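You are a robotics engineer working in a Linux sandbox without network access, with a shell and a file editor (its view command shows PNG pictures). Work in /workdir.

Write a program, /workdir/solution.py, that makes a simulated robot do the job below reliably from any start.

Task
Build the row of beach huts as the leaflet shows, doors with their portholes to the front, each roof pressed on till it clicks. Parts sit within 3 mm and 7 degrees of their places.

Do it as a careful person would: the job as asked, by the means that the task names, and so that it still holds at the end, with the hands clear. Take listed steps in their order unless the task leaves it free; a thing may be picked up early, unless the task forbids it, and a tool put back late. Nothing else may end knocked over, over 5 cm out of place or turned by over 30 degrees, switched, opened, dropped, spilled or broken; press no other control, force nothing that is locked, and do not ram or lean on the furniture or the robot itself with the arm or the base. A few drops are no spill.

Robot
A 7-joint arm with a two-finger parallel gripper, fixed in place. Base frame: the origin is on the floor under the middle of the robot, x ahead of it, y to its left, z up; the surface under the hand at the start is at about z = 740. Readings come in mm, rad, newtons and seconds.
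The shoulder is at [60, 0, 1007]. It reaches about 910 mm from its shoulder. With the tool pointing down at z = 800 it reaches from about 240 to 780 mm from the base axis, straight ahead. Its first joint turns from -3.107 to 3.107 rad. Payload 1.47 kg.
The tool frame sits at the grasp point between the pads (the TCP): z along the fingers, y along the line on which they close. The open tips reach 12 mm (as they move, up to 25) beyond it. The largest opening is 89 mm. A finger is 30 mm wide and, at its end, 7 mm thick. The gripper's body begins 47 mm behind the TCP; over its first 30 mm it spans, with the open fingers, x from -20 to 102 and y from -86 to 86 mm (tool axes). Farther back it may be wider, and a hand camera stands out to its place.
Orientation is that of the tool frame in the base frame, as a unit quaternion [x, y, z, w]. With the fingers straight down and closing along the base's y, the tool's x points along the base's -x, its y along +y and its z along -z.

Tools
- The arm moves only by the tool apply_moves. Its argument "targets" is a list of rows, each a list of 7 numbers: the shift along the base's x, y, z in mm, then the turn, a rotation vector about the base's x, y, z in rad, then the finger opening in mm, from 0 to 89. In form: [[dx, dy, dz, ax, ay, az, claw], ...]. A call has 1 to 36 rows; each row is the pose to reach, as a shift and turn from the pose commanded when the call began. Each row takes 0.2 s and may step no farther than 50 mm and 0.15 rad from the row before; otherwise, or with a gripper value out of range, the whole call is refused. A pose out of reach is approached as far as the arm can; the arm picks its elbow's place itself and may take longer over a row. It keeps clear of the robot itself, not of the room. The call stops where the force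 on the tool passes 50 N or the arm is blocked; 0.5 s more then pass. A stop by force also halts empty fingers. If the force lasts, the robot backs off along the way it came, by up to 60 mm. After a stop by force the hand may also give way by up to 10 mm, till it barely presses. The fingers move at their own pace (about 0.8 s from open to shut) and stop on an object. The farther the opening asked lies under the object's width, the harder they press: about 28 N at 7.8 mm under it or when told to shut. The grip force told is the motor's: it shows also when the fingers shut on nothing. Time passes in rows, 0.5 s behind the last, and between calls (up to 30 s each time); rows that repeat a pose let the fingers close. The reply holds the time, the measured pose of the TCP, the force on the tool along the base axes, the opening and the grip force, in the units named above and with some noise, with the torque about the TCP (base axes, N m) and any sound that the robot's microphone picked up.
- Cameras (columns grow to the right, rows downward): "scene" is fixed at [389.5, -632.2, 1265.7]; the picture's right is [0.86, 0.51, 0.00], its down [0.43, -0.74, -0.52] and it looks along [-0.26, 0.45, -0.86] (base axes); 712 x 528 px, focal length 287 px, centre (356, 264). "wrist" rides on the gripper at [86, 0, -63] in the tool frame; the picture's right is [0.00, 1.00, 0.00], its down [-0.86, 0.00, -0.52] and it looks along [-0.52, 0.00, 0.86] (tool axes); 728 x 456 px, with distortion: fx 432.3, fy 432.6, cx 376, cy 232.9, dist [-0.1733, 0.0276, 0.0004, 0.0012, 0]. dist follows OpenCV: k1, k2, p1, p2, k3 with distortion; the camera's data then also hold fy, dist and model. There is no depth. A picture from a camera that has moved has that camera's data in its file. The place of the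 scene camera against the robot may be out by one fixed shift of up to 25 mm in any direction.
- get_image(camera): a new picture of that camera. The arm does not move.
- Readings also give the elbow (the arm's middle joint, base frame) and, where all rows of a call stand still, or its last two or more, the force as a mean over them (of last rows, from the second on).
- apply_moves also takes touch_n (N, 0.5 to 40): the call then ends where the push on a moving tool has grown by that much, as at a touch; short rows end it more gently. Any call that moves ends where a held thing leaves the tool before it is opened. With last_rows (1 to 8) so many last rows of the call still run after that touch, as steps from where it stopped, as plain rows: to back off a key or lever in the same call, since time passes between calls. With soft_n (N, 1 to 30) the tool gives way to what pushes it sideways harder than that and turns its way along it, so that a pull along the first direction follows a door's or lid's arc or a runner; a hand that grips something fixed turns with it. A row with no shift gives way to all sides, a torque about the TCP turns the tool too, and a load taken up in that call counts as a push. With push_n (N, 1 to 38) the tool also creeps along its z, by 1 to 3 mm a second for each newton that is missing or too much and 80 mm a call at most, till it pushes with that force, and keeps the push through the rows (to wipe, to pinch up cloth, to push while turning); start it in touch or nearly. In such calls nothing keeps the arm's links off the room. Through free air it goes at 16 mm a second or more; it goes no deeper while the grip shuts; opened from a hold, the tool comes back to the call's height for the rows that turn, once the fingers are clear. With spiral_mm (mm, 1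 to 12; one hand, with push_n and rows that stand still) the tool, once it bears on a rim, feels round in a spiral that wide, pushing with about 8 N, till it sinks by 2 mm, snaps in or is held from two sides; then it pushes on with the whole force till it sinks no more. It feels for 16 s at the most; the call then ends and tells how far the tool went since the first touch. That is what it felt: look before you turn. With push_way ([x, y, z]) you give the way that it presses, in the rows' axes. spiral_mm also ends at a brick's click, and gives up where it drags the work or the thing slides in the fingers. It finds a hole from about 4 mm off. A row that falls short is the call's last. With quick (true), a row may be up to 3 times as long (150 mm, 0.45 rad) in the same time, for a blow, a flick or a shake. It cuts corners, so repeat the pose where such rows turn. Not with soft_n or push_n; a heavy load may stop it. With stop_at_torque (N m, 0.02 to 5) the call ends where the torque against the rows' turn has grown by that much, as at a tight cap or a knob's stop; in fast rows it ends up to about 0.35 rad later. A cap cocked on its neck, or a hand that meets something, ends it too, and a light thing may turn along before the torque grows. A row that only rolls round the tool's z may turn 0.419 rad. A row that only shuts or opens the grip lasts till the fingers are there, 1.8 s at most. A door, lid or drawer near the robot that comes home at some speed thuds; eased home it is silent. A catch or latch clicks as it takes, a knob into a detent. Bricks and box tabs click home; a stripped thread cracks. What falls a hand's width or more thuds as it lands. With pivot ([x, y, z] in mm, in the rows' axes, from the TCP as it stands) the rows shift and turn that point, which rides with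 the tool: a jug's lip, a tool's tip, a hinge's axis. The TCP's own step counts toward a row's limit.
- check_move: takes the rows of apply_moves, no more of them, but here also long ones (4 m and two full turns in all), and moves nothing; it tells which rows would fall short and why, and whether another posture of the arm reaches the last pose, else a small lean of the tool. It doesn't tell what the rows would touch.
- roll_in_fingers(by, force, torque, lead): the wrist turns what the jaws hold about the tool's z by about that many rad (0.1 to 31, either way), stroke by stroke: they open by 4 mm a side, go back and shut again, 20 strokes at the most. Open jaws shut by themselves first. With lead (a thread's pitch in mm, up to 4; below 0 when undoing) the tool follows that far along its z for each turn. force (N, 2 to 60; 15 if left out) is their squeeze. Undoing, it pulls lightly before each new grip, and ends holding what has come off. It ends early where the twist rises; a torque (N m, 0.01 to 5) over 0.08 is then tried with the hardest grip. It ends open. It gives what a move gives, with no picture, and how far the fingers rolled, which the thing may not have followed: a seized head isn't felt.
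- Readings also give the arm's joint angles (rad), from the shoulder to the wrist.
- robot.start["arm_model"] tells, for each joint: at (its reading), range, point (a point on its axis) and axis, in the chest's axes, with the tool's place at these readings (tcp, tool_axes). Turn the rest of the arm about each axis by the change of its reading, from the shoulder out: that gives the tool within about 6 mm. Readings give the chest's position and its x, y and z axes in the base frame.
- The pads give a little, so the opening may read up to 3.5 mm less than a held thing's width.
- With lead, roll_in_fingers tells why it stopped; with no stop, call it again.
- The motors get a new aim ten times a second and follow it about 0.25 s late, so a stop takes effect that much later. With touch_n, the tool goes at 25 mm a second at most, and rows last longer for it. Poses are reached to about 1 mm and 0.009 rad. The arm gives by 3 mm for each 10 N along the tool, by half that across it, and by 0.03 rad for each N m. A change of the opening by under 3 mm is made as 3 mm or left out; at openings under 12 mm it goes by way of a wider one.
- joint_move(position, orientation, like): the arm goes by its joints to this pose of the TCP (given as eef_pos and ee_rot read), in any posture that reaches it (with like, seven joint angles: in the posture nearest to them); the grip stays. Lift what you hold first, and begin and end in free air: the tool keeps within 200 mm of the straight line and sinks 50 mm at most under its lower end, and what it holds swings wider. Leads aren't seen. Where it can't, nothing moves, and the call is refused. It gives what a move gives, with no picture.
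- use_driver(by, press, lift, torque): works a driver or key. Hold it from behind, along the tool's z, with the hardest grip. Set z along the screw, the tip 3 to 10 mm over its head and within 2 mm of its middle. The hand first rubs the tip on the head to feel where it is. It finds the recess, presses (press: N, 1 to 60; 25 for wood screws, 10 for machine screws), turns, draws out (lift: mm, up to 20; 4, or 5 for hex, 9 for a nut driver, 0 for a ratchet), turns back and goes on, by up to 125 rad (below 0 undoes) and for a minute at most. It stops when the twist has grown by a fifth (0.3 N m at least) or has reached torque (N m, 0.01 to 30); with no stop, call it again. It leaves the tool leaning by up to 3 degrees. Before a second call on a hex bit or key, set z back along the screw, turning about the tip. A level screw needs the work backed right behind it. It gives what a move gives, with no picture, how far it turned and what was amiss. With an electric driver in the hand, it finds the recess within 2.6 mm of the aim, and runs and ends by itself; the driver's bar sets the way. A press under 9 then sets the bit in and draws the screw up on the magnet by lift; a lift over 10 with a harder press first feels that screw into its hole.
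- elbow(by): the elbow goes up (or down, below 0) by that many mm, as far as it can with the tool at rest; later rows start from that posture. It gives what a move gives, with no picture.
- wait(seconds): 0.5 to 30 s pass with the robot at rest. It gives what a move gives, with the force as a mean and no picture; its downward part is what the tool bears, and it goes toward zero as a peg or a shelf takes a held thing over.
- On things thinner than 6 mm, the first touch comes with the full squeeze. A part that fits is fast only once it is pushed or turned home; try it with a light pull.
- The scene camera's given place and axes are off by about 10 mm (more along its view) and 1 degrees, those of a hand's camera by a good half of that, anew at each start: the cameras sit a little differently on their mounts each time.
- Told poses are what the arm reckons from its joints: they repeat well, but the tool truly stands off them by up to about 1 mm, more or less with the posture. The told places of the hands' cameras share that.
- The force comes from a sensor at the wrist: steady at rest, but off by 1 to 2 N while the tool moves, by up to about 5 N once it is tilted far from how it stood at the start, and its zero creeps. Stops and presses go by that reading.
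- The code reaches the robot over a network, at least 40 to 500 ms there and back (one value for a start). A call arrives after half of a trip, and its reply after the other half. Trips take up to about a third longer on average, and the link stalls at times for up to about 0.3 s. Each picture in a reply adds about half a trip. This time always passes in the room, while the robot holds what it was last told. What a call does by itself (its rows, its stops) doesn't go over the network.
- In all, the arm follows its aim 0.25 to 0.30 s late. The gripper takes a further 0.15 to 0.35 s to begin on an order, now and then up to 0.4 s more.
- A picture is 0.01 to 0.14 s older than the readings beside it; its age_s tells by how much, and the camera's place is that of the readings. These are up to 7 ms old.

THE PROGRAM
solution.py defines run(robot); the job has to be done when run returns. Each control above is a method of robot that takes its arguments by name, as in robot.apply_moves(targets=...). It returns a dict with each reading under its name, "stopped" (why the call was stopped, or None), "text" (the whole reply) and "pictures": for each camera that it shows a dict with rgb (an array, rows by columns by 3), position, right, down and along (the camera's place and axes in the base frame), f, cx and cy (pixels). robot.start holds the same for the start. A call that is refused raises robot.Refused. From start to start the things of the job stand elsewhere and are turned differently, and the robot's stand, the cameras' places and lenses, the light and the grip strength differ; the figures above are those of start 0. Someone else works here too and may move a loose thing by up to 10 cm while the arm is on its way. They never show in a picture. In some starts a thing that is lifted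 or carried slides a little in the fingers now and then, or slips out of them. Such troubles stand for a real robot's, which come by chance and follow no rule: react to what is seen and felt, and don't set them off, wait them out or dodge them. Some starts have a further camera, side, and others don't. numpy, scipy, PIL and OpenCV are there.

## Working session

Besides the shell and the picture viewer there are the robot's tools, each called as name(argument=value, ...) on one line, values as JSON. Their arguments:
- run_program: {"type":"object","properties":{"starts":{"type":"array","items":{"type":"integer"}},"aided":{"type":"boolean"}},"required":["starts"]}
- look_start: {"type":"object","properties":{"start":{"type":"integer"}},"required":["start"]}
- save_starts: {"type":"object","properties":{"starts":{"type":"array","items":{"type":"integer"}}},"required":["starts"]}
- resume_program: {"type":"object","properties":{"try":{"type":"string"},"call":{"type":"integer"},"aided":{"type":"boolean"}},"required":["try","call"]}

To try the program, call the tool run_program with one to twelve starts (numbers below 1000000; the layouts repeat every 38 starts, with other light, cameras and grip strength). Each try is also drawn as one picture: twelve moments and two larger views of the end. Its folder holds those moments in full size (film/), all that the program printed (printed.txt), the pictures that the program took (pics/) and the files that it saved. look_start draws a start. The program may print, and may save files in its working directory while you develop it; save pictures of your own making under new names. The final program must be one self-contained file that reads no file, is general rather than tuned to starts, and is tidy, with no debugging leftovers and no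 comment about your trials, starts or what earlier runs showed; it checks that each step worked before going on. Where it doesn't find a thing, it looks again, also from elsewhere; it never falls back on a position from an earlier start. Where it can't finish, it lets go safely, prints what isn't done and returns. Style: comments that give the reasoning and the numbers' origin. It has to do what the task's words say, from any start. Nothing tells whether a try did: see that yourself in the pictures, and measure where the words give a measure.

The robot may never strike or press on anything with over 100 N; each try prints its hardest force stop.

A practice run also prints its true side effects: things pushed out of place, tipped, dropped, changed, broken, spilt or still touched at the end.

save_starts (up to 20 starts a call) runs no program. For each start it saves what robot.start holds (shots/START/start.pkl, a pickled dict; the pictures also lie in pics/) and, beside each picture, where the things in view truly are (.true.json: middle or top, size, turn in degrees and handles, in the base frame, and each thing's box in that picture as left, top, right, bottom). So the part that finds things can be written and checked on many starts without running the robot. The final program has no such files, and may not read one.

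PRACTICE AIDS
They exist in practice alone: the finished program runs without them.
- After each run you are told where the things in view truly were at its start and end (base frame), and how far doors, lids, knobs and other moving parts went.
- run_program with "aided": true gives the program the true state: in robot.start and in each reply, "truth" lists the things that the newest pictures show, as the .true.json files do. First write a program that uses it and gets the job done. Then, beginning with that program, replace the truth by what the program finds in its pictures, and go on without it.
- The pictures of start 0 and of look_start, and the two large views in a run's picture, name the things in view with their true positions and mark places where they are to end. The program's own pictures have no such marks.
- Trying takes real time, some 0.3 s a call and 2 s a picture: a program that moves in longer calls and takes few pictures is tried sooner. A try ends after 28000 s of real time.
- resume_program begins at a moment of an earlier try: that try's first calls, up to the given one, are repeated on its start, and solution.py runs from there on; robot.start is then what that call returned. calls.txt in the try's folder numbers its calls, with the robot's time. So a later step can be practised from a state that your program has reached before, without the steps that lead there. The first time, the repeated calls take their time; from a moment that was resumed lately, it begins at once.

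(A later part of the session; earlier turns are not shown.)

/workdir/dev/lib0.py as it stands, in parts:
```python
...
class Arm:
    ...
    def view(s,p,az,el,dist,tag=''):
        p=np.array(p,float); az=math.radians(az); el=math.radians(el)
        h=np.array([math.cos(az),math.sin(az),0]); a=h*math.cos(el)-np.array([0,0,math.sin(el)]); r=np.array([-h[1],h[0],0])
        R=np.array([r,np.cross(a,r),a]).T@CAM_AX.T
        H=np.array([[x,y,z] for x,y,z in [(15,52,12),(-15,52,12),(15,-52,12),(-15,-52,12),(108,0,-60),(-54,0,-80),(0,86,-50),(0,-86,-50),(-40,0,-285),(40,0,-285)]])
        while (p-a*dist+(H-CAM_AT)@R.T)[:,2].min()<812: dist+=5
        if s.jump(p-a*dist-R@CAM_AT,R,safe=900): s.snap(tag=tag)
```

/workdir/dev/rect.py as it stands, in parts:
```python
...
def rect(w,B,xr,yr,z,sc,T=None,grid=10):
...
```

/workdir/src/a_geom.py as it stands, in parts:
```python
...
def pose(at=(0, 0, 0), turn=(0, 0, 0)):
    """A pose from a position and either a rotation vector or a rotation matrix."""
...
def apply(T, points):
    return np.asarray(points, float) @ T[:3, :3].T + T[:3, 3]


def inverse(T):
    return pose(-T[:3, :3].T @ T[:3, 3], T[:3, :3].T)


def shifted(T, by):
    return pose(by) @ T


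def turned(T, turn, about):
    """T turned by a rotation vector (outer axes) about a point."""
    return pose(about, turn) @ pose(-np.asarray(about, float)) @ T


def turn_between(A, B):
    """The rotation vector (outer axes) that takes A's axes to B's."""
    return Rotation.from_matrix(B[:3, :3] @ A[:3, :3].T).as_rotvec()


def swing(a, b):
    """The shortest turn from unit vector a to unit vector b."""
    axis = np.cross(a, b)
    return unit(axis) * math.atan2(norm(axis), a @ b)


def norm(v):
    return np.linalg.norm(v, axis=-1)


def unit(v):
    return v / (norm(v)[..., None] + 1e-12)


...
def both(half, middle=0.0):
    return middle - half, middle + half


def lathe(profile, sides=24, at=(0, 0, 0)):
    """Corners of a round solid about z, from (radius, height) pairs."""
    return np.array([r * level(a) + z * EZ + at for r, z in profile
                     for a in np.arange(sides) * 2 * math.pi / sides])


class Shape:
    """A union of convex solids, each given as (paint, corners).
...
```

```bash
cd /workdir; cat > src/c_see.py <<'E'
# ----------------------------------------------------------------------------------------
# Pictures, and fitting models to them
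# ----------------------------------------------------------------------------------------


class Body:
    """A thing in the room: its kind, model and pose."""

    def __init__(self, kind, shape, T, colour=""):
        self.kind, self.shape, self.T, self.colour = kind, shape, T, colour

    def __str__(self):
        return f"{self.colour} {self.kind}".strip()

    def at(self, T):
        return Body(self.kind, self.shape, T, self.colour)

    @property
    def middle(self):
        return apply(self.T, self.shape.middle)

    def distance(self, points, cap=30.0):
        """Signed distances of points from the body, told up to cap."""
        out = np.full(len(points), cap)
        near = norm(points - self.middle) < self.shape.radius + cap
        if near.any():
            local = apply(inverse(self.T), points[near])
            out[near] = np.minimum(self.shape.distance(local), cap)
        return out

    def cast(self, eye, rays):
        """Depth along each ray (inf for a miss) and the paint there (-1 for a miss)."""
        depth, paint = np.full(len(rays), np.inf), np.full(len(rays), -1)
        to = self.middle - eye
        near = (rays @ to) ** 2 > to @ to - self.shape.radius ** 2
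        if near.any():
            d, face = self.shape.cast(apply(inverse(self.T), eye), rays[near] @ self.T[:3, :3])
            depth[near], paint[near] = d, np.where(face < 0, -1, self.shape.paint[face])
        return depth, paint


def cast(bodies, eye, rays):
    depth, paint = np.full(len(rays), np.inf), np.full(len(rays), -1)
    for body in bodies:
        d, p = body.cast(eye, rays)
        paint, depth = np.where(d < depth, p, paint), np.minimum(d, depth)
    return depth, paint


def tones(rgb):
    """Colours as (warmth, greenness, lightness) in logarithms, so that light only shifts them."""
    mix = np.array([[1, -0.5, 1 / 3], [0, 1, 1 / 3], [-1, -0.5, 1 / 3]], np.float32)
    return np.log(rgb + np.float32(4)) @ mix


def table_tone(picture):
    """The tone of the green table top, the picture's white balance; None if little shows."""
    t = tones(cv2.blur(picture["rgb"], (5, 5))[::4, ::4].astype(np.float32)).reshape(-1, 3)
    top = (abs(t[:, 0] - 0.05) < 0.25) & (abs(t[:, 1] - 0.13) < 0.07) & (t[:, 2] > 3.7)
    return np.median(t[top], 0) if top.mean() > 0.05 else None


def misfit(tone, paint):
    """Squared distance of tones from paints, in units of those paints' spread."""
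    return (((tone - PAINT_TONE[paint]) / PAINT_SPREAD[paint]) ** 2).sum(-1)


class View:
    """One picture, with where its camera stood."""

    def __init__(self, picture, balance, mount=np.eye(4)):
        axes = np.array([picture["right"], picture["down"], picture["along"]]).T
        self.told = pose(picture["position"], Rotation.from_matrix(axes).as_matrix())
        self.cam = self.told @ mount
        self.focal = np.array([picture["f"], picture.get("fy", picture["f"])])
        self.centre = np.array([picture["cx"], picture["cy"]])
        self.dist = np.array(picture.get("dist", np.zeros(5)), float)
        self.rgb = cv2.GaussianBlur(picture["rgb"].astype(np.float32), (0, 0), 0.7)
        self.size = np.array(self.rgb.shape[1::-1])
        self.balance = np.array(balance, np.float32)
        self.blinds = []    # the fingers, which hide part of the picture

    @property
    def eye(self):
        return self.cam[:3, 3]

    def project(self, points):
        c = (points - self.eye) @ self.cam[:3, :3]
        xy = np.clip(c[..., :2] / np.maximum(c[..., 2:], 1e-3), -3, 3)
        return self._distort(xy) * self.focal + self.centre

    def _distort(self, xy):
        k1, k2, p1, p2, k3 = self.dist
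        x, y = xy[..., 0], xy[..., 1]
        r = x * x + y * y
        skew = np.stack([2 * p1 * x * y + p2 * (r + 2 * x * x),
                         p1 * (r + 2 * y * y) + 2 * p2 * x * y], -1)
        return xy * (1 + r * (k1 + r * (k2 + r * k3)))[..., None] + skew

    def rays(self, pixels):
        aim = (np.asarray(pixels, float) - self.centre) / self.focal
        xy = aim.copy()
        for _ in range(12):
            xy += aim - self._distort(xy)
        return unit(np.concatenate([xy, np.ones_like(xy[..., :1])], -1) @ self.cam[:3, :3].T)

    def within(self, pixels, margin=0):
        return ((pixels >= margin) & (pixels <= self.size - 1 - margin)).all(-1)

    def read(self, pixels):
        """Colours at a two-dimensional array of pixels."""
        return cv2.remap(self.rgb, pixels.astype(np.float32), None, cv2.INTER_LINEAR,
                         borderMode=cv2.BORDER_REPLICATE)

    def tone(self, rgb):
        return tones(rgb) - self.balance


class Outline:
    """The edges of a body that a view should show, and the picture's edges near each."""

    def __init__(self, view, body, others, reach):
        point, along, paints = self._expected(view, body, others)
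        pixel = view.project(point)
        keep = view.within(pixel, 4)
        self.point, along, self.paints, self.pixel = (
            a[keep] for a in (point, along, paints, pixel))
        self.count = len(self.point)
        if not self.count:
            self.slope, self.offset, self.strength = np.zeros((0, 3)), *np.zeros((2, 0, 2 * reach + 1))
            return
        # moves[:, i] is how the pixel moves for 1 mm along axis i.
        moves = (view.project(self.point[:, None] + 0.1 * np.eye(3)) - self.pixel[:, None]) * 10
        across = np.cross(self.point - view.eye, along)
        tangent = unit(np.einsum("ni,nij->nj", along, moves))
        normal = tangent[:, ::-1] * (1, -1)
        normal *= np.sign(np.einsum("ni,nij,nj->n", across, moves, normal))[:, None]
        self.normal = normal
        self.slope = np.einsum("nij,nj->ni", moves, normal)
        self._find_edges(view, normal, tangent, reach)

    @staticmethod
    def _expected(view, body, others):
        shape, eye = body.shape, apply(inverse(body.T), view.eye)
        point, along, n1, n2 = shape.edges.transpose(1, 0, 2)
        front1, front2 = (((point - eye) * n).sum(1) < 0 for n in (n1, n2))
        keep = (front1 != front2) | (front1 & ((n1 * n2).sum(1) < 0.85))
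        point, along = point[keep], along[keep]
        # A ray past either side of an edge tells whether it shows, and what lies beside it.
        across, far = 0.1 * unit(np.cross(point - eye, along)), norm(point - eye)
        (da, fa), (db, fb) = (shape.cast(eye, unit(point + s * across - eye)) for s in (-1, 1))
        paints = np.stack([np.where(f < 0, -1, shape.paint[f]) for f in (fa, fb)], 1)
        shows = (np.maximum(da, db) > far - 0.6) & (np.minimum(da, db) > far - 3)
        shows &= np.minimum(da, db) < far + 3
        real = (paints[:, 0] != paints[:, 1]) | (np.maximum(da, db) > far + 3)
        real |= (shape.planes[fa, :3] * shape.planes[fb, :3]).sum(1) < 0.85
        keep = shows & real
        point, along = apply(body.T, point[keep]), along[keep] @ body.T[:3, :3].T
        hidden = cast(list(others) + view.blinds, view.eye, unit(point - view.eye))[0]
        clear = hidden > far[keep] - 1
        return point[clear], along[clear], paints[keep][clear]

    def _find_edges(self, view, normal, tangent, reach):
        steps = np.arange(-reach - 3, reach + 4)[None, :, None]
        line = self.pixel[:, None] + steps * normal[:, None]
        rgb = sum(view.read(line + k * tangent[:, None]) for k in (-1.2, 0, 1.2)) / 3
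        change = norm(rgb[:, 2:] - rgb[:, :-2])
        before, here, after = change[:, 1:-3], change[:, 2:-2], change[:, 3:-1]
        peak = (here >= before) & (here > after)
        bend = np.minimum(before - 2 * here + after, -1e-6)
        self.offset = steps[:, 3:-3, 0] + np.clip(0.5 * (before - after) / bend, -0.5, 0.5)
        contrast = here / (rgb[:, 3:-3].mean(2) + 25)
        strength = peak * contrast ** 2 / (contrast ** 2 + 0.1 ** 2)
        # An edge counts for more where the colours beside it are the expected ones.
        tone = view.tone(rgb)
        for side, beside in enumerate((tone[:, :-6], tone[:, 6:])):
            own, other = self.paints[:, side, None], self.paints[:, 1 - side, None]
            like = 1 / (1 + (misfit(beside, np.where(own < 0, other, own)) / 12) ** 2)
            strength *= np.where(own < 0, 1 - 0.5 * like, 0.15 + 0.85 * like)
        self.strength = strength

    def motion(self, about):
        """Pixels that each edge moves for a shift (mm) and for a turn (rad) about a point."""
        return np.hstack([self.slope, np.cross(self.point - about, self.slope)])


def align(outlines, motion, stiffness, lag, reach):
    """The step in the unknowns that lays the outlines on the pictures' edges.

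    motion tells how each edge moves with the unknowns; stiffness and lag draw them towards
    their expected values. Each round pairs edges anew, within a narrower window.
    """
    offset = np.vstack([o.offset for o in outlines])
    strength = np.vstack([o.strength for o in outlines])
    step, rows = np.zeros(len(lag)), np.arange(len(offset))
    for window in np.geomspace(reach / 2, max(0.7, reach / 6), 6):
        like = strength * np.exp(-0.5 * ((offset - (motion @ step)[:, None]) / window) ** 2)
        best = like.argmax(1)
        weight = like[rows, best] / max(1.0, window)
        firmness = motion.T @ (motion * weight[:, None]) + stiffness
        step = np.linalg.solve(firmness, motion.T @ (weight * offset[rows, best]) + stiffness @ lag)
    return step, like[rows, best], firmness


def nudged(body, step):
    return shifted(turned(body.T, step[3:], body.middle), step[:3])


def refine(body, views, others=(), spread=(5, 5, 5, 0.2, 0.2, 0.2), reaches=(8, 4, 3), axes=np.eye(3)):
    """Moves a body onto its edges in the views; returns the share of its edges that are met.

    spread is how far (mm, rad; along and about the axes) the pose may be from the given one.
    """
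    first, frame = body.at(body.T), np.kron(np.eye(2), axes)
    stiffness = frame @ np.diag(np.array(spread, float) ** -2) @ frame.T
    for reach in reaches:
        outlines = [Outline(view, body, others, reach) for view in views]
        if sum(o.count for o in outlines) < 10:
            return 0.0
        lag = np.r_[first.middle - body.middle, turn_between(body.T, first.T)]
        motion = np.vstack([o.motion(body.middle) for o in outlines])
        step, met, body.firmness = align(outlines, motion, stiffness, lag, reach)
        body.T = nudged(body, step)
    return met.mean()

E
cat > src/b_kit.py <<'E'
PAINT_TABLE = {
    "table": ((0, 0, 0), (0.07, 0.025, 0.3)),
    "felt": ((0, -0.11, -0.25), (0.08, 0.03, 0.35)),
    "wood": ((0.55, -0.08, 0.05), (0.15, 0.04, 0.4)),
    "sand": ((0.5, 0.03, 0.25), (0.12, 0.04, 0.3)),
    "plank": ((0.25, -0.1, 0.05), (0.12, 0.04, 0.3)),
    "brown": ((0.5, -0.14, -0.5), (0.2, 0.06, 0.45)),
    "hole": ((0.4, -0.1, -1.4), (0.4, 0.1, 0.7)),
    "white": ((0, -0.09, 0.15), (0.17, 0.03, 0.35)),
    "slate": ((-0.15, -0.1, -0.7), (0.15, 0.04, 0.45)),
    "black": ((-0.1, -0.1, -1.6), (0.3, 0.08, 0.5)),
    "red": ((0.95, -0.55, -0.8), (0.3, 0.15, 0.5)),
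    "yellow": ((1.5, 0.4, -0.5), (0.4, 0.2, 0.5)),
    "green": ((-0.4, 0.5, -0.8), (0.25, 0.25, 0.6)),
    "blue": ((-1.1, -0.1, -0.6), (0.3, 0.08, 0.6)),
    "orange": ((1.3, -0.1, -0.2), (0.35, 0.1, 0.35)),
}
PAINTS = list(PAINT_TABLE)
PAINT_TONE, PAINT_SPREAD = np.array(list(PAINT_TABLE.values()), np.float32).transpose(1, 0, 2)


def chamfered(xs, ys, z0, z1, c):
    """A block whose edges at the end z1 are chamfered by c."""
    inner = box((xs[0] + c, xs[1] - c), (ys[0] + c, ys[1] - c), [z1])
    return np.vstack([box(xs, ys, (z0, z1 - math.copysign(c, z1 - z0))), inner])


def beach_solids():
    solids = [("sand", box(both(148), both(75), (-16, 0))),
              ("plank", box(both(145.5), (-12, 73), (0, 0.05))),
              ("hole", box(both(12.5, -95), both(5.5, -47), (0, 0.05))),
              ("hole", box(both(5.5, 115), both(5.5, -47), (0, 0.05))),
              ("hole", lathe([(3.4, 0), (3.4, 0.05)], 16, (45, -47, 0))),
              ("brown", lathe([(6.5, 0), (6.5, 15), (5.5, 16)], 24, (-22, -47, 0)))]
    solids += [("wood", chamfered(both(21.5, x), (27, 54), 0, 6, 1.5)) for x in (-111, -37, 37, 111)]
    return solids

E
cat > dev/tools.py <<'E'
import pickle,sys,os
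exec(''.join(open(f'/workdir/src/{f}').read() for f in sorted(os.listdir('/workdir/src')) if f.endswith('.py') and f[0] in 'abcdefgh'))
np.set_printoptions(precision=2,suppress=True,linewidth=200)
def draw(view,bodies,others=(),box_=None,sc=3,gain=200.,dots=True):
    if box_ is None:
        px=np.vstack([view.project(apply(b.T,b.shape.all)) for b in bodies]); lo=np.maximum(px.min(0)-10,0).astype(int); hi=np.minimum(px.max(0)+10,view.size).astype(int)
    else: lo,hi=np.array(box_[:2]),np.array(box_[2:])
    if (hi-lo).min()<5: return np.zeros((10,10,3),np.uint8)
    if sc>20: sc=sc/(hi-lo).max()
    im=view.rgb[lo[1]:hi[1],lo[0]:hi[0],::-1]; im=cv2.resize(im,None,fx=sc,fy=sc,interpolation=cv2.INTER_CUBIC); im=np.ascontiguousarray((255*np.clip(im/gain,0,1)**0.7).astype(np.uint8))
    for b in bodies:
        o=Outline(view,b,[x for x in list(others)+list(bodies) if x is not b],3)
        if not o.count: continue
        ok=(o.strength*np.exp(-.5*(o.offset/.7)**2)).max(1)
        for p,k in zip((o.pixel-lo+.5)*sc-.5,ok):
            cv2.circle(im,tuple(np.round(p*8).astype(int).tolist()),8 if sc>1.6 else 4,(255,255,0) if k>.15 else (255,0,255),-1,cv2.LINE_AA,3)
    return im
def sheet(ims,cols,out='v/a.png'):
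    h=max(i.shape[0] for i in ims); w=max(i.shape[1] for i in ims)
    ims=[cv2.copyMakeBorder(i,0,h-i.shape[0],0,w-i.shape[1],0) for i in ims]
    while len(ims)%cols: ims.append(ims[0]*0)
    cv2.imwrite(out,np.vstack([np.hstack(ims[i:i+cols]) for i in range(0,len(ims),cols)]))
def toolpose(r): return pose(r['eef_pos'],Rotation.from_quat(r['ee_rot']).as_matrix())
E
cat > dev/cal.py <<'E'
exec(open('/workdir/dev/tools.py').read())
CAM0=pose([86.3,0,-63.3],Rotation.from_matrix(np.array([[0,1,0],[-0.856,0,-0.517],[-0.517,0,0.856]]).T).as_matrix())
def calib(views,body,own=(0.01,0.0001),reaches=(20,12,6,3,3),bases=None,verbose=True):
    n=len(views); mount=np.eye(4); ex=[np.eye(4) for v in views]; bases=bases or [v.told for v in views]
    st=np.diag(np.r_[[20]*3,[.2]*3,[8]*3,[.02]*3,([own[0]]*3+[own[1]]*3)*n]**-2.)
    acc=np.zeros(12+6*n)
    for reach in reaches:
        for v,b,e in zip(views,bases,ex): v.cam=b@mount@e
        os_=[Outline(v,body,[],reach) for v in views]; M=[]
        for i,(o,v) in enumerate(zip(os_,views)):
            m=np.zeros((o.count,12+6*n)); m[:,:6]=o.motion(body.middle); c=-o.motion(v.eye)@np.kron(np.eye(2),v.cam[:3,:3]); m[:,6:12]=c; m[:,12+6*i:18+6*i]=c; M.append(m)
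        step,met,F=align(os_,np.vstack(M),st,-acc,reach); acc+=step
        body.T=nudged(body,step[:6]); mount=mount@pose(step[6:9],step[9:12]); ex=[e@pose(step[12+6*i:15+6*i],step[15+6*i:18+6*i]) for i,e in enumerate(ex)]
        if verbose: print(reach,met.mean().round(3),acc[:6],acc[6:9],acc[9:12]*1e3)
    for v,b,e in zip(views,bases,ex): v.cam=b@mount@e
    return mount,acc[12:].reshape(-1,6)*[1,1,1,1e3,1e3,1e3]
def faces(body,views,others=()):
    """least-squares offset of every face (mm, + = outwards) from the edge residuals"""
    S=body.shape; P=len(S.planes); A=[];b=[];W=[]
    for v in views:
        o=Outline(v,body,others,4)
        if not o.count: continue
        like=o.strength*np.exp(-.5*(o.offset/1.5)**2); k=like.argmax(1); r=np.arange(len(k)); loc=apply(inverse(body.T),o.point)
        for p,sl,off,w in zip(loc,o.slope@body.T[:3,:3],o.offset[r,k],like[r,k]):
            e=S.edges[norm(S.edges[:,0]-p).argmin()]; row=np.zeros(P)
            on=abs(S.planes[:,:3]@p+S.planes[:,3])<.01
            U=np.linalg.pinv(e[2:]); c=sl@U; ok=True
            for n,cc in zip(e[2:],c):
                f=np.flatnonzero(on&(S.planes[:,:3]@n>.9999))
                if len(f): row[f[0]]+=cc
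            A.append(row);b.append(off);W.append(w)
    A,b,W=map(np.array,(A,b,W)); H=A.T@(A*W[:,None]); x=np.linalg.solve(H+np.eye(P)*2,A.T@(W*b)); sd=np.sqrt(np.diag(np.linalg.inv(H+np.eye(P)*2)))
    for s,(a,z) in enumerate(zip(S.first,S.first[1:]+[P])):
        t=f'{s} {PAINTS[S.paint[a]]}: '
        if z-a>14: k=sd[a:z]<.4; n=S.planes[a:z][k]; 
        if z-a>14:
            g=abs(n[:,2])<.1
            if g.sum()>4: t+='round dx,dy,dr '+str(np.linalg.lstsq(np.c_[n[g,:2],np.ones(g.sum())],x[a:z][k][g])[0])
        for f in range(a,z):
            n=S.planes[f]; ax=abs(n[:3]).argmax()
            if sd[f]<.25 and abs(n[ax])>.999 and (z-a<=14 or ax==2): t+=f" {'xyz'[ax]}{-n[3]*n[ax]:.1f}>{(-n[3]+x[f])*n[ax]:.2f}"
            elif sd[f]<.25 and z-a<=14: t+=f" ({n[0]:.1f},{n[1]:.1f},{n[2]:.1f}){x[f]:+.2f}"
        print(t)
def load(run):
    L=pickle.load(open(f'/workdir/runs/{run}/log.pkl','rb')); bal=np.median([t for t in (table_tone(e['pic']) for e in L) if t is not None],0)
    V=[View(e['pic'],bal) for e in L]
    for v,e in zip(V,L): v.tool=toolpose(e['last']); v.tag=e['tag']; v.opening=e['last']['gripper_width']
    return V
E
cat > /tmp/t.py <<'E'
exec(open('/workdir/dev/cal.py').read())
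V=load('008_start32')
for mode in (0,1):
    B=Body('beach',Shape(beach_solids(),4),pose([475,-348,756],[0,0,-141*DEG]))
    bs=None if mode==0 else [v.tool@CAM0 for v in V[:12]]
    m,ex=calib(V[:12],B,own=(.3,.001),bases=bs); print(ex); print(B.T[:3,3],Rotation.from_matrix(B.T[:3,:3]).as_euler('xyz',True))
faces(B,V[:12])
E
time python3 /tmp/t.py
```

```text
20 0.712 [-0.62  0.32  4.41 -0.    0.    0.01] [2.58 1.91 3.72] [ 8.54 -6.94 -5.47]
12 0.694 [-0.6   0.35  3.74  0.    0.    0.01] [2.33 1.51 4.26] [ 7.97 -6.05 -6.19]
6 0.616 [-0.61  0.39  3.56  0.    0.    0.01] [2.35 1.37 4.47] [ 7.68 -6.08 -6.1 ]
3 0.562 [-0.61  0.4   3.49  0.    0.    0.01] [2.39 1.3  4.53] [ 7.45 -6.35 -5.69]
3 0.563 [-0.61  0.4   3.48  0.    0.    0.01] [2.4  1.29 4.55] [ 7.43 -6.39 -5.65]
[[ 0.17  0.   -0.1  -0.36  0.33  0.47]
 [ 0.42  0.1  -0.54 -0.32 -0.25  0.38]
 [-0.1  -0.2   0.    0.79  0.46 -0.56]
 [-0.15  0.06  0.38 -0.49  1.54  0.34]
 [-0.21 -0.12  0.07  0.41 -1.35  0.44]
 [-0.12 -0.09  0.48  0.84  0.61 -0.5 ]
 [ 0.03  0.13 -0.34  0.04 -0.84  0.  ]
 [-0.06  0.26 -0.08  0.04  0.02  0.15]
 [ 0.04  0.05 -0.    0.69  0.02 -0.98]
 [-0.01 -0.06  0.12 -0.33 -0.   -0.17]
 [-0.03  0.12 -0.12 -0.43 -0.24  0.44]
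 [ 0.02 -0.26  0.16 -0.86 -0.31 -0.  ]]
[ 474.39 -347.6   759.48] [  -0.15   -0.06 -140.6 ]
20 0.714 [ 0.59  0.45  4.42 -0.   -0.    0.01] [2.62 1.93 3.86] [ 7.61 -6.68 -5.47]
12 0.694 [ 0.55  0.48  3.8   0.   -0.    0.01] [2.38 1.55 4.37] [ 7.03 -5.87 -5.95]
6 0.617 [0.53 0.51 3.67 0.   0.   0.01] [2.37 1.42 4.53] [ 6.76 -5.83 -6.05]
3 0.562 [0.54 0.52 3.58 0.   0.   0.01] [2.44 1.37 4.61] [ 6.61 -6.18 -5.49]
3 0.563 [0.54 0.52 3.57 0.   0.   0.01] [2.45 1.36 4.62] [ 6.58 -6.25 -5.45]
[[-0.06 -0.04 -0.   -0.43 -0.55  0.56]
 [ 0.19  0.18 -0.34 -0.52 -0.38  0.06]
 [ 0.01  0.09 -0.19 -0.07  0.65  0.04]
 [-0.24 -0.31  0.43  0.45  1.6   0.08]
 [ 0.09 -0.32  0.18  0.56 -1.33  0.52]
 [-0.07  0.11  0.15  0.05  0.9  -0.54]
 [ 0.3  -0.04  0.3   0.35 -0.5   0.75]
 [-0.19  0.12  0.04  0.59  0.2  -1.  ]
 [ 0.04  0.22 -0.07  0.47 -0.01 -0.84]
 [-0.05  0.13 -0.46 -0.11 -0.54 -0.87]
 [-0.01  0.04  0.06 -0.38 -0.31  1.43]
 [-0.01 -0.17 -0.07 -0.95  0.25 -0.2 ]]
[ 475.54 -347.48  759.57] [  -0.11    0.06 -140.61]
0 sand:  x-148.0>-148.10 y-75.0>-74.97 z0.0>-0.02 y75.0>75.01 x148.0>148.05
1 plank:  x-145.5>-145.11 y-12.0>-11.91 z-0.0>0.06 z0.1>0.01 y73.0>72.88 x145.5>145.21
2 hole:  x-107.5>-107.72 y-52.5>-52.68 y-41.5>-41.41 x-82.5>-82.53
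3 hole:  x109.5>109.58 x120.5>120.66
4 hole: round dx,dy,dr [-0.01 -0.06  0.04]
5 brown: round dx,dy,dr [-0.04 -0.02 -0.01] z16.0>15.39
6 wood:  x-132.5>-132.51 (-0.7,-0.0,0.7)+0.49 y27.0>26.76 (0.0,-0.7,0.7)+0.31 z6.0>6.20 (-0.0,0.7,0.7)+0.33 y54.0>53.81 (0.7,0.0,0.7)+0.18 x-89.5>-89.59
7 wood:  x-58.5>-58.51 (-0.7,-0.0,0.7)+0.36 (0.7,0.0,0.7)+0.24 x-15.5>-15.51
8 wood:  x15.5>15.58 (-0.7,-0.0,0.7)+0.18 (0.7,0.0,0.7)+0.42 x58.5>58.45
9 wood:  x89.5>89.71 (-0.7,-0.0,0.7)+0.16 (0.7,0.0,0.7)+0.50 x132.5>132.53
real	0m2.225s
user	0m3.103s
sys	0m0.260s
```

```bash
cd /workdir; cat >> /tmp/t.py <<'E'
sheet([draw(V[6],[B],box_=(100,0,728,400),sc=1.55),draw(V[4],[B],box_=(100,0,728,400),sc=1.55)],2)
E
python3 /tmp/t.py >/dev/null
```

```text
(no output)
```

View /workdir/v/a.png

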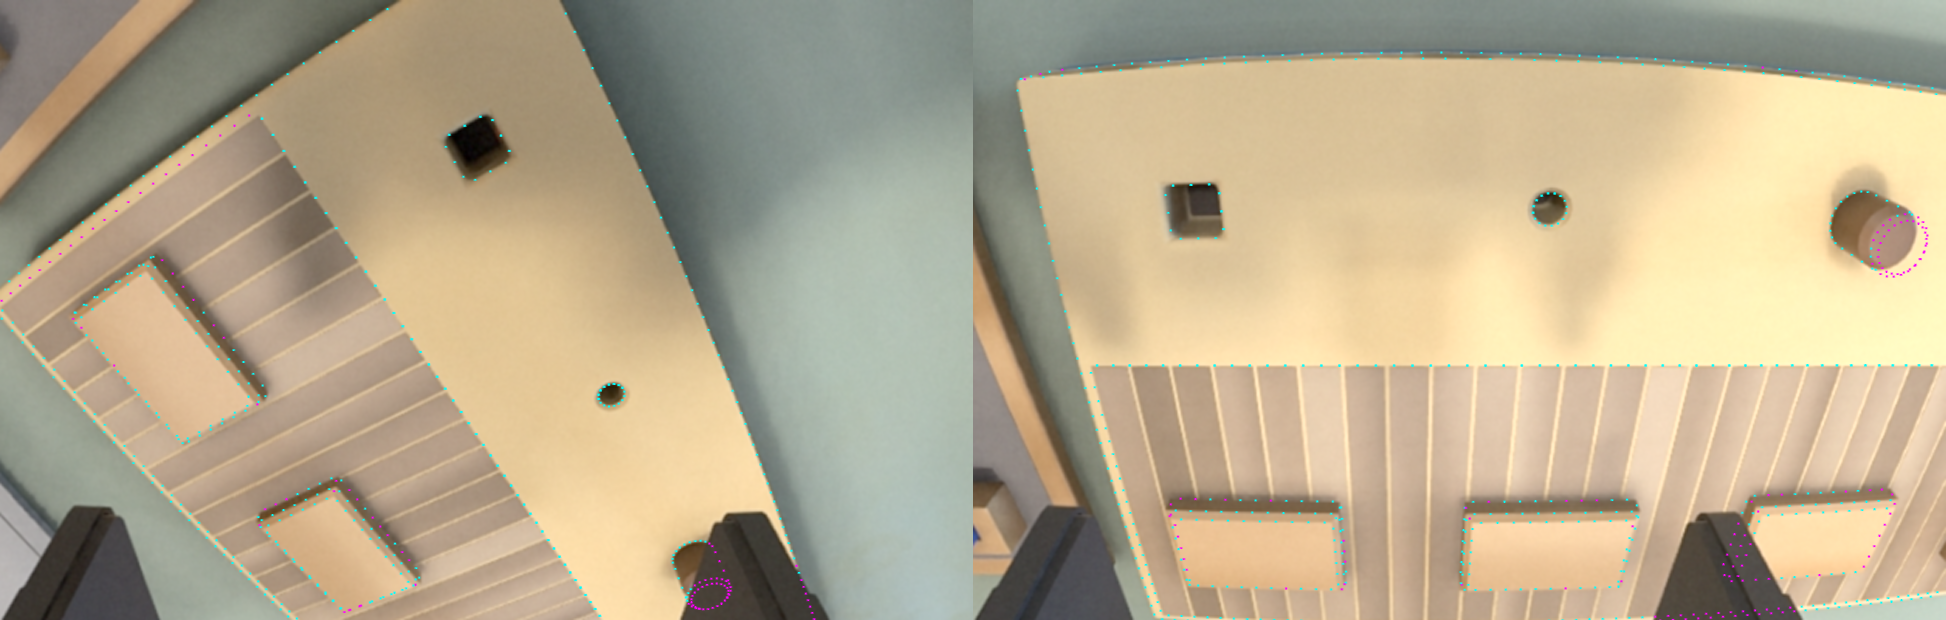

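```bash
cd /workdir
sed -i 's/both(75), (-16, 0)/both(75), (-20, 0)/; s/both(145.5), (-12, 73)/both(145), (-12, 73)/; s/(6.5, 15), (5.5, 16)/(6.5, 11), (5.5, 12)/; s/(27, 54), 0, 6, 1.5/(26.7, 53.8), 0, 7, 1.5/' src/b_kit.py
cat >> dev/cal.py <<'E'
import rect as _r
def rectv(v,B,xr,yr,z,sc,grid=10):
    w=dict(rgb=np.clip(v.rgb,0,255).astype(np.uint8),f=v.focal[0],fy=v.focal[1],cx=v.centre[0],cy=v.centre[1],dist=v.dist)
    return _r.rect(w,B,xr,yr,z,sc,v.cam,grid)
def ready(run,at,yaw,idx):
    V=load(run); B=Body('beach',Shape(beach_solids(),4),pose([*at,760],[0,0,yaw*DEG]))
    m,ex=calib([V[i] for i in idx],B,own=(.3,.001),verbose=False)
    for i,v in enumerate(V):
        if i not in idx: v.cam=v.told@m
    return V,B,m
def side(v,T):
    """frame whose x-y plane holds the axis z of T (as y) and faces the camera"""
    z=T[:3,2]; x=unit(np.cross(z,v.eye-T[:3,3])); return pose(T[:3,3],np.array([x,z,np.cross(x,z)]).T)
E
sed -i '1a sys.path.insert(0,"/workdir/dev")' dev/cal.py
cat > /tmp/t.py <<'E'
exec(open('/workdir/dev/cal.py').read())
V,B,m=ready('008_start32',(475,-348),-141,range(12)); print(B.T[:3,3]); faces(B,V[:12])
H=pose([539,-25,748],[0,0,-75*DEG]); R=pose([722,-107,748],[0,0,-137*DEG])
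ims=[rectv(V[12],H,(-32,32),(-32,32),52,10,5),rectv(V[13],H@pose(turn=[0,0,90*DEG])@pose(turn=[90*DEG,0,0]),(-32,32),(-6,58),-26,10,5),rectv(V[14],H@pose(turn=[90*DEG,0,0]),(-32,32),(-6,58),26,10,5)]
ims+=[cv2.resize(V[i].rgb[:,136:592,::-1]*1.3,(640,640)).clip(0,255).astype(np.uint8) for i in (44,45,47)]
sheet(ims,3)
E
python3 /tmp/t.py
```

```text
[ 474.39 -347.61  759.81]
0 sand:  x-148.0>-148.09 y-75.0>-74.95 z0.0>0.03 y75.0>75.02 x148.0>147.97
1 plank:  x-145.0>-144.90 y-12.0>-11.94 z-0.0>0.25 z0.1>0.19 y73.0>72.81 x145.0>144.94
2 hole:  x-107.5>-107.71 y-52.5>-52.71 y-41.5>-41.41 x-82.5>-82.48
3 hole:  x109.5>109.47 x120.5>120.55
4 hole: round dx,dy,dr [-0.04 -0.07  0.05]
5 brown: round dx,dy,dr [-0.03 -0.1   0.27] z12.0>12.60
6 wood:  x-132.5>-132.61 (-0.7,-0.0,0.7)+0.02 y26.7>26.57 (0.0,-0.7,0.7)-0.20 z7.0>6.60 (-0.0,0.7,0.7)-0.05 y53.8>53.71 (0.7,0.0,0.7)-0.26 x-89.5>-89.54
7 wood:  x-58.5>-58.51 (-0.7,-0.0,0.7)-0.04 (0.7,0.0,0.7)-0.15 x-15.5>-15.48
8 wood:  x15.5>15.53 (-0.7,-0.0,0.7)-0.20 (0.7,0.0,0.7)+0.02 x58.5>58.55
9 wood:  x89.5>89.62 (-0.7,-0.0,0.7)-0.24 (0.7,0.0,0.7)+0.05 x132.5>132.55
```

View /workdir/v/a.png

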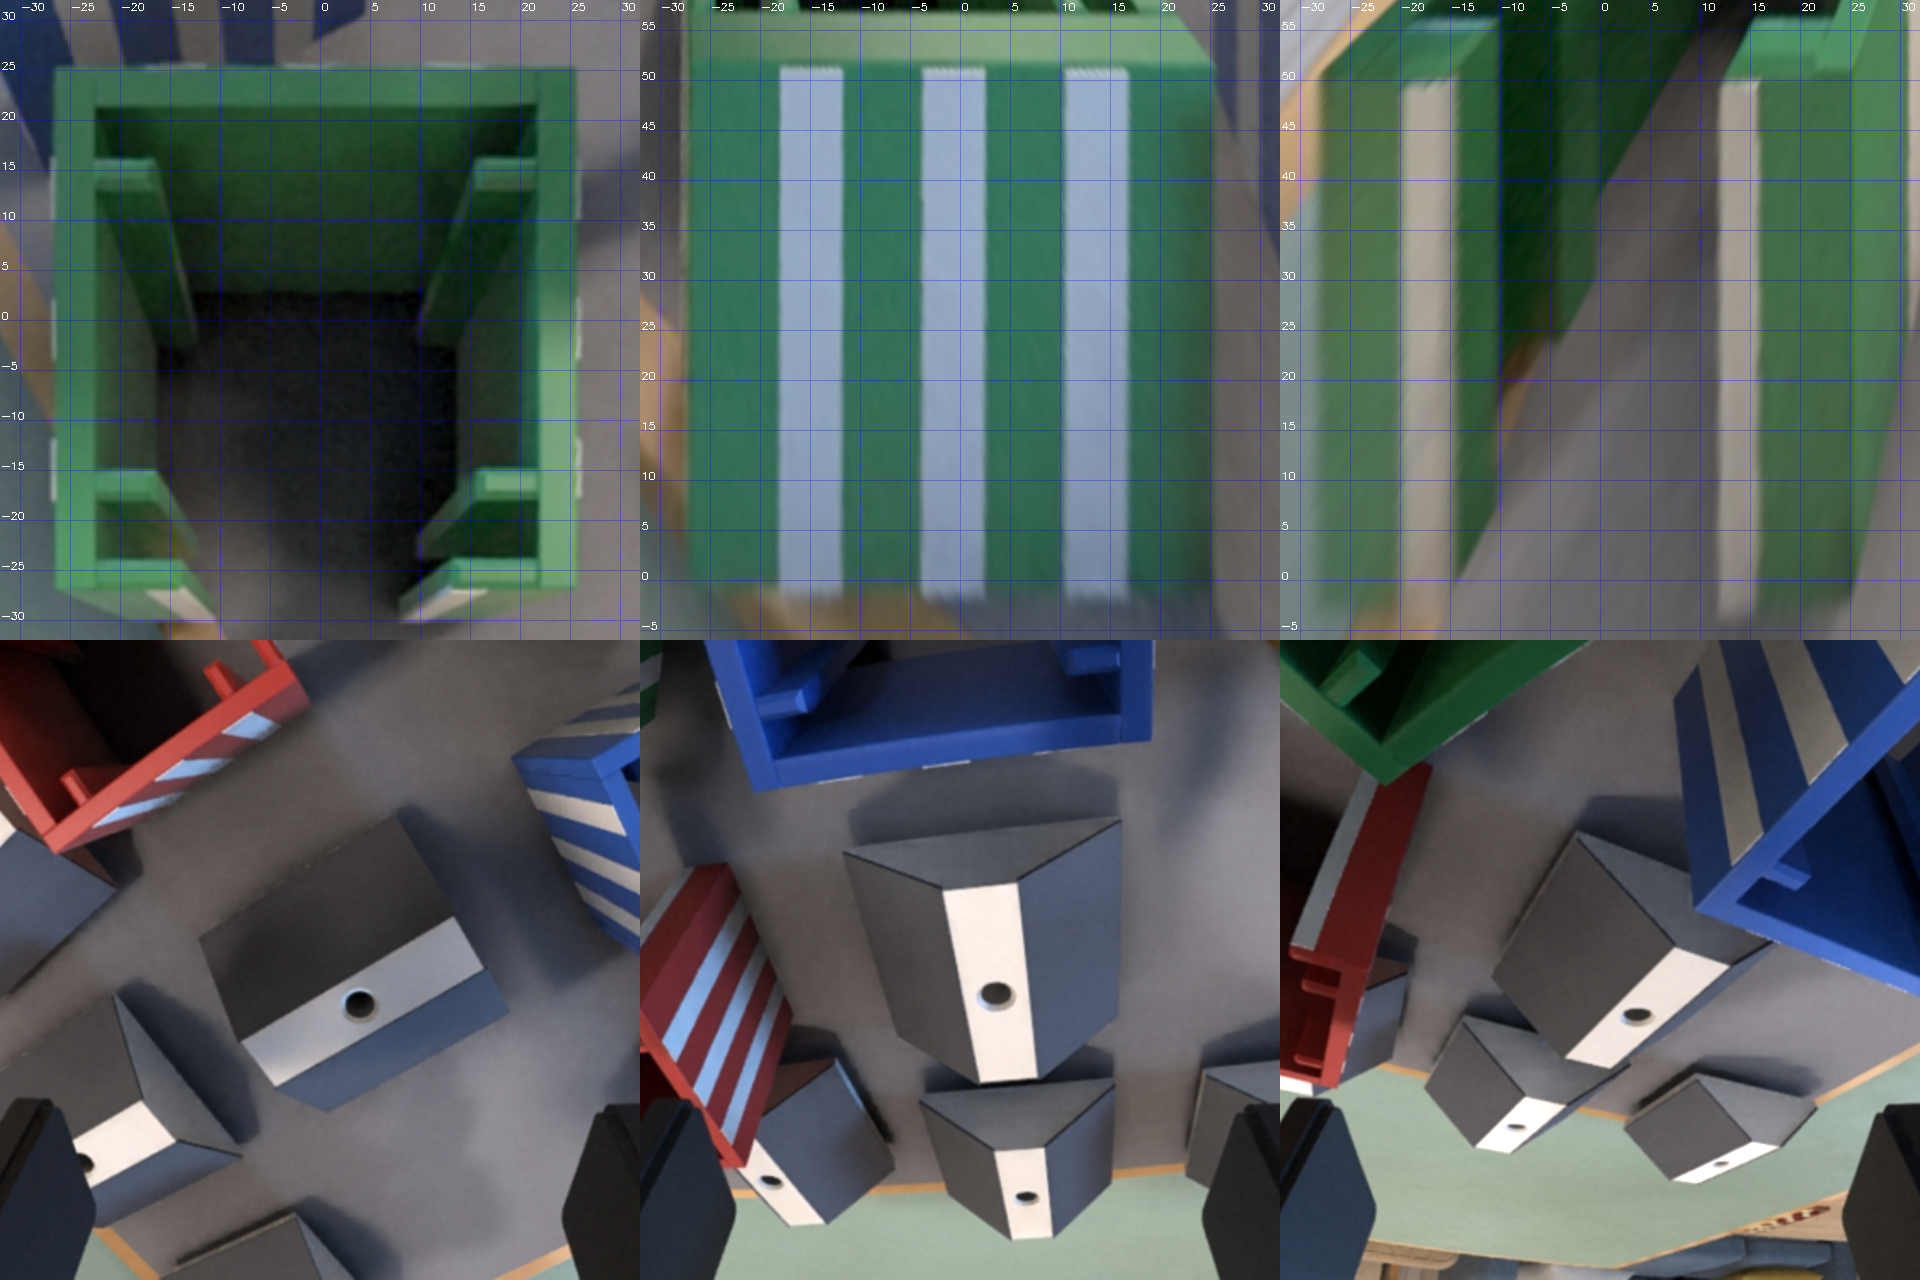

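```bash
cd /workdir; grep -ho '{"name": "\(hut roof\|lifebuoy\)[^}]*}' shots/*/pics/*.true.json | cut -c1-150 | head -5
cat > /tmp/t.py <<'E'
exec(open('/workdir/dev/cal.py').read())
V,B,m=ready('008_start32',(475,-348),-141,range(12))
import json
def tri(obs):
    A=np.zeros((3,3));b=np.zeros(3)
    for i,u,v in obs:
        d=V[i].rays([u,v]); M=np.eye(3)-np.outer(d,d);A+=M;b+=M@V[i].eye
    return np.linalg.solve(A,b)
c=lambda i,x,y:(i,376-100+(x%400)/2,233-100+(y%400)/2)
# lying finial
tip=tri([c(35,634,1088),c(36,1100,1010)]); foot=tri([c(35,567,900),c(36,890,993)]); print(tip,foot,norm(tip-foot))
z=unit(tip-foot); F=pose(foot,swing(EZ,z))
P=pose([298,-668,740])
ims=[rectv(V[35],side(V[35],F),(-12,12),(-4,44),0,14,2),rectv(V[36],side(V[36],F),(-12,12),(-4,44),0,14,2),rectv(V[34],side(V[34],P),(-24,24),(-4,66),0,9.6,5)]
R=pose([722,-107,748],[0,0,-137*DEG])
ims.append(rectv(V[44],pose([657,-46,748],[0,0,-137*DEG]),(-45,45),(-45,45),28,7.4,5))
cv2.imwrite('v/a.png',np.hstack([i[:660] for i in ims]))
E
python3 /tmp/t.py
```

```text
{"name": "lifebuoy", "centre": [188.0, -239.0, 745.0], "size": [35.0, 35.0, 10.0], "yaw": -54.0, "tilt": 0, "foot_top_z": [740.0, 750.0], "box": [409,
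{"name": "hut roof", "centre": [604.0, -12.0, 762.0], "size": [60.0, 57.0, 29.0], "yaw": -129.0, "tilt": 0, "foot_top_z": [748.0, 777.0], "box": [214,
{"name": "lifebuoy", "centre": [188.0, -239.0, 745.0], "size": [35.0, 35.0, 10.0], "yaw": -54.0, "tilt": 0, "foot_top_z": [740.0, 750.0], "box": [328,
{"name": "hut roof", "centre": [604.0, -12.0, 762.0], "size": [60.0, 57.0, 29.0], "yaw": -129.0, "tilt": 0, "foot_top_z": [748.0, 777.0], "box": [284,
{"name": "lifebuoy", "centre": [188.0, -239.0, 745.0], "size": [35.0, 35.0, 10.0], "yaw": -54.0, "tilt": 0, "foot_top_z": [740.0, 750.0]}
[  41.06 -565.2   747.88] [  16.58 -533.16  747.94] 40.31570844801253
```

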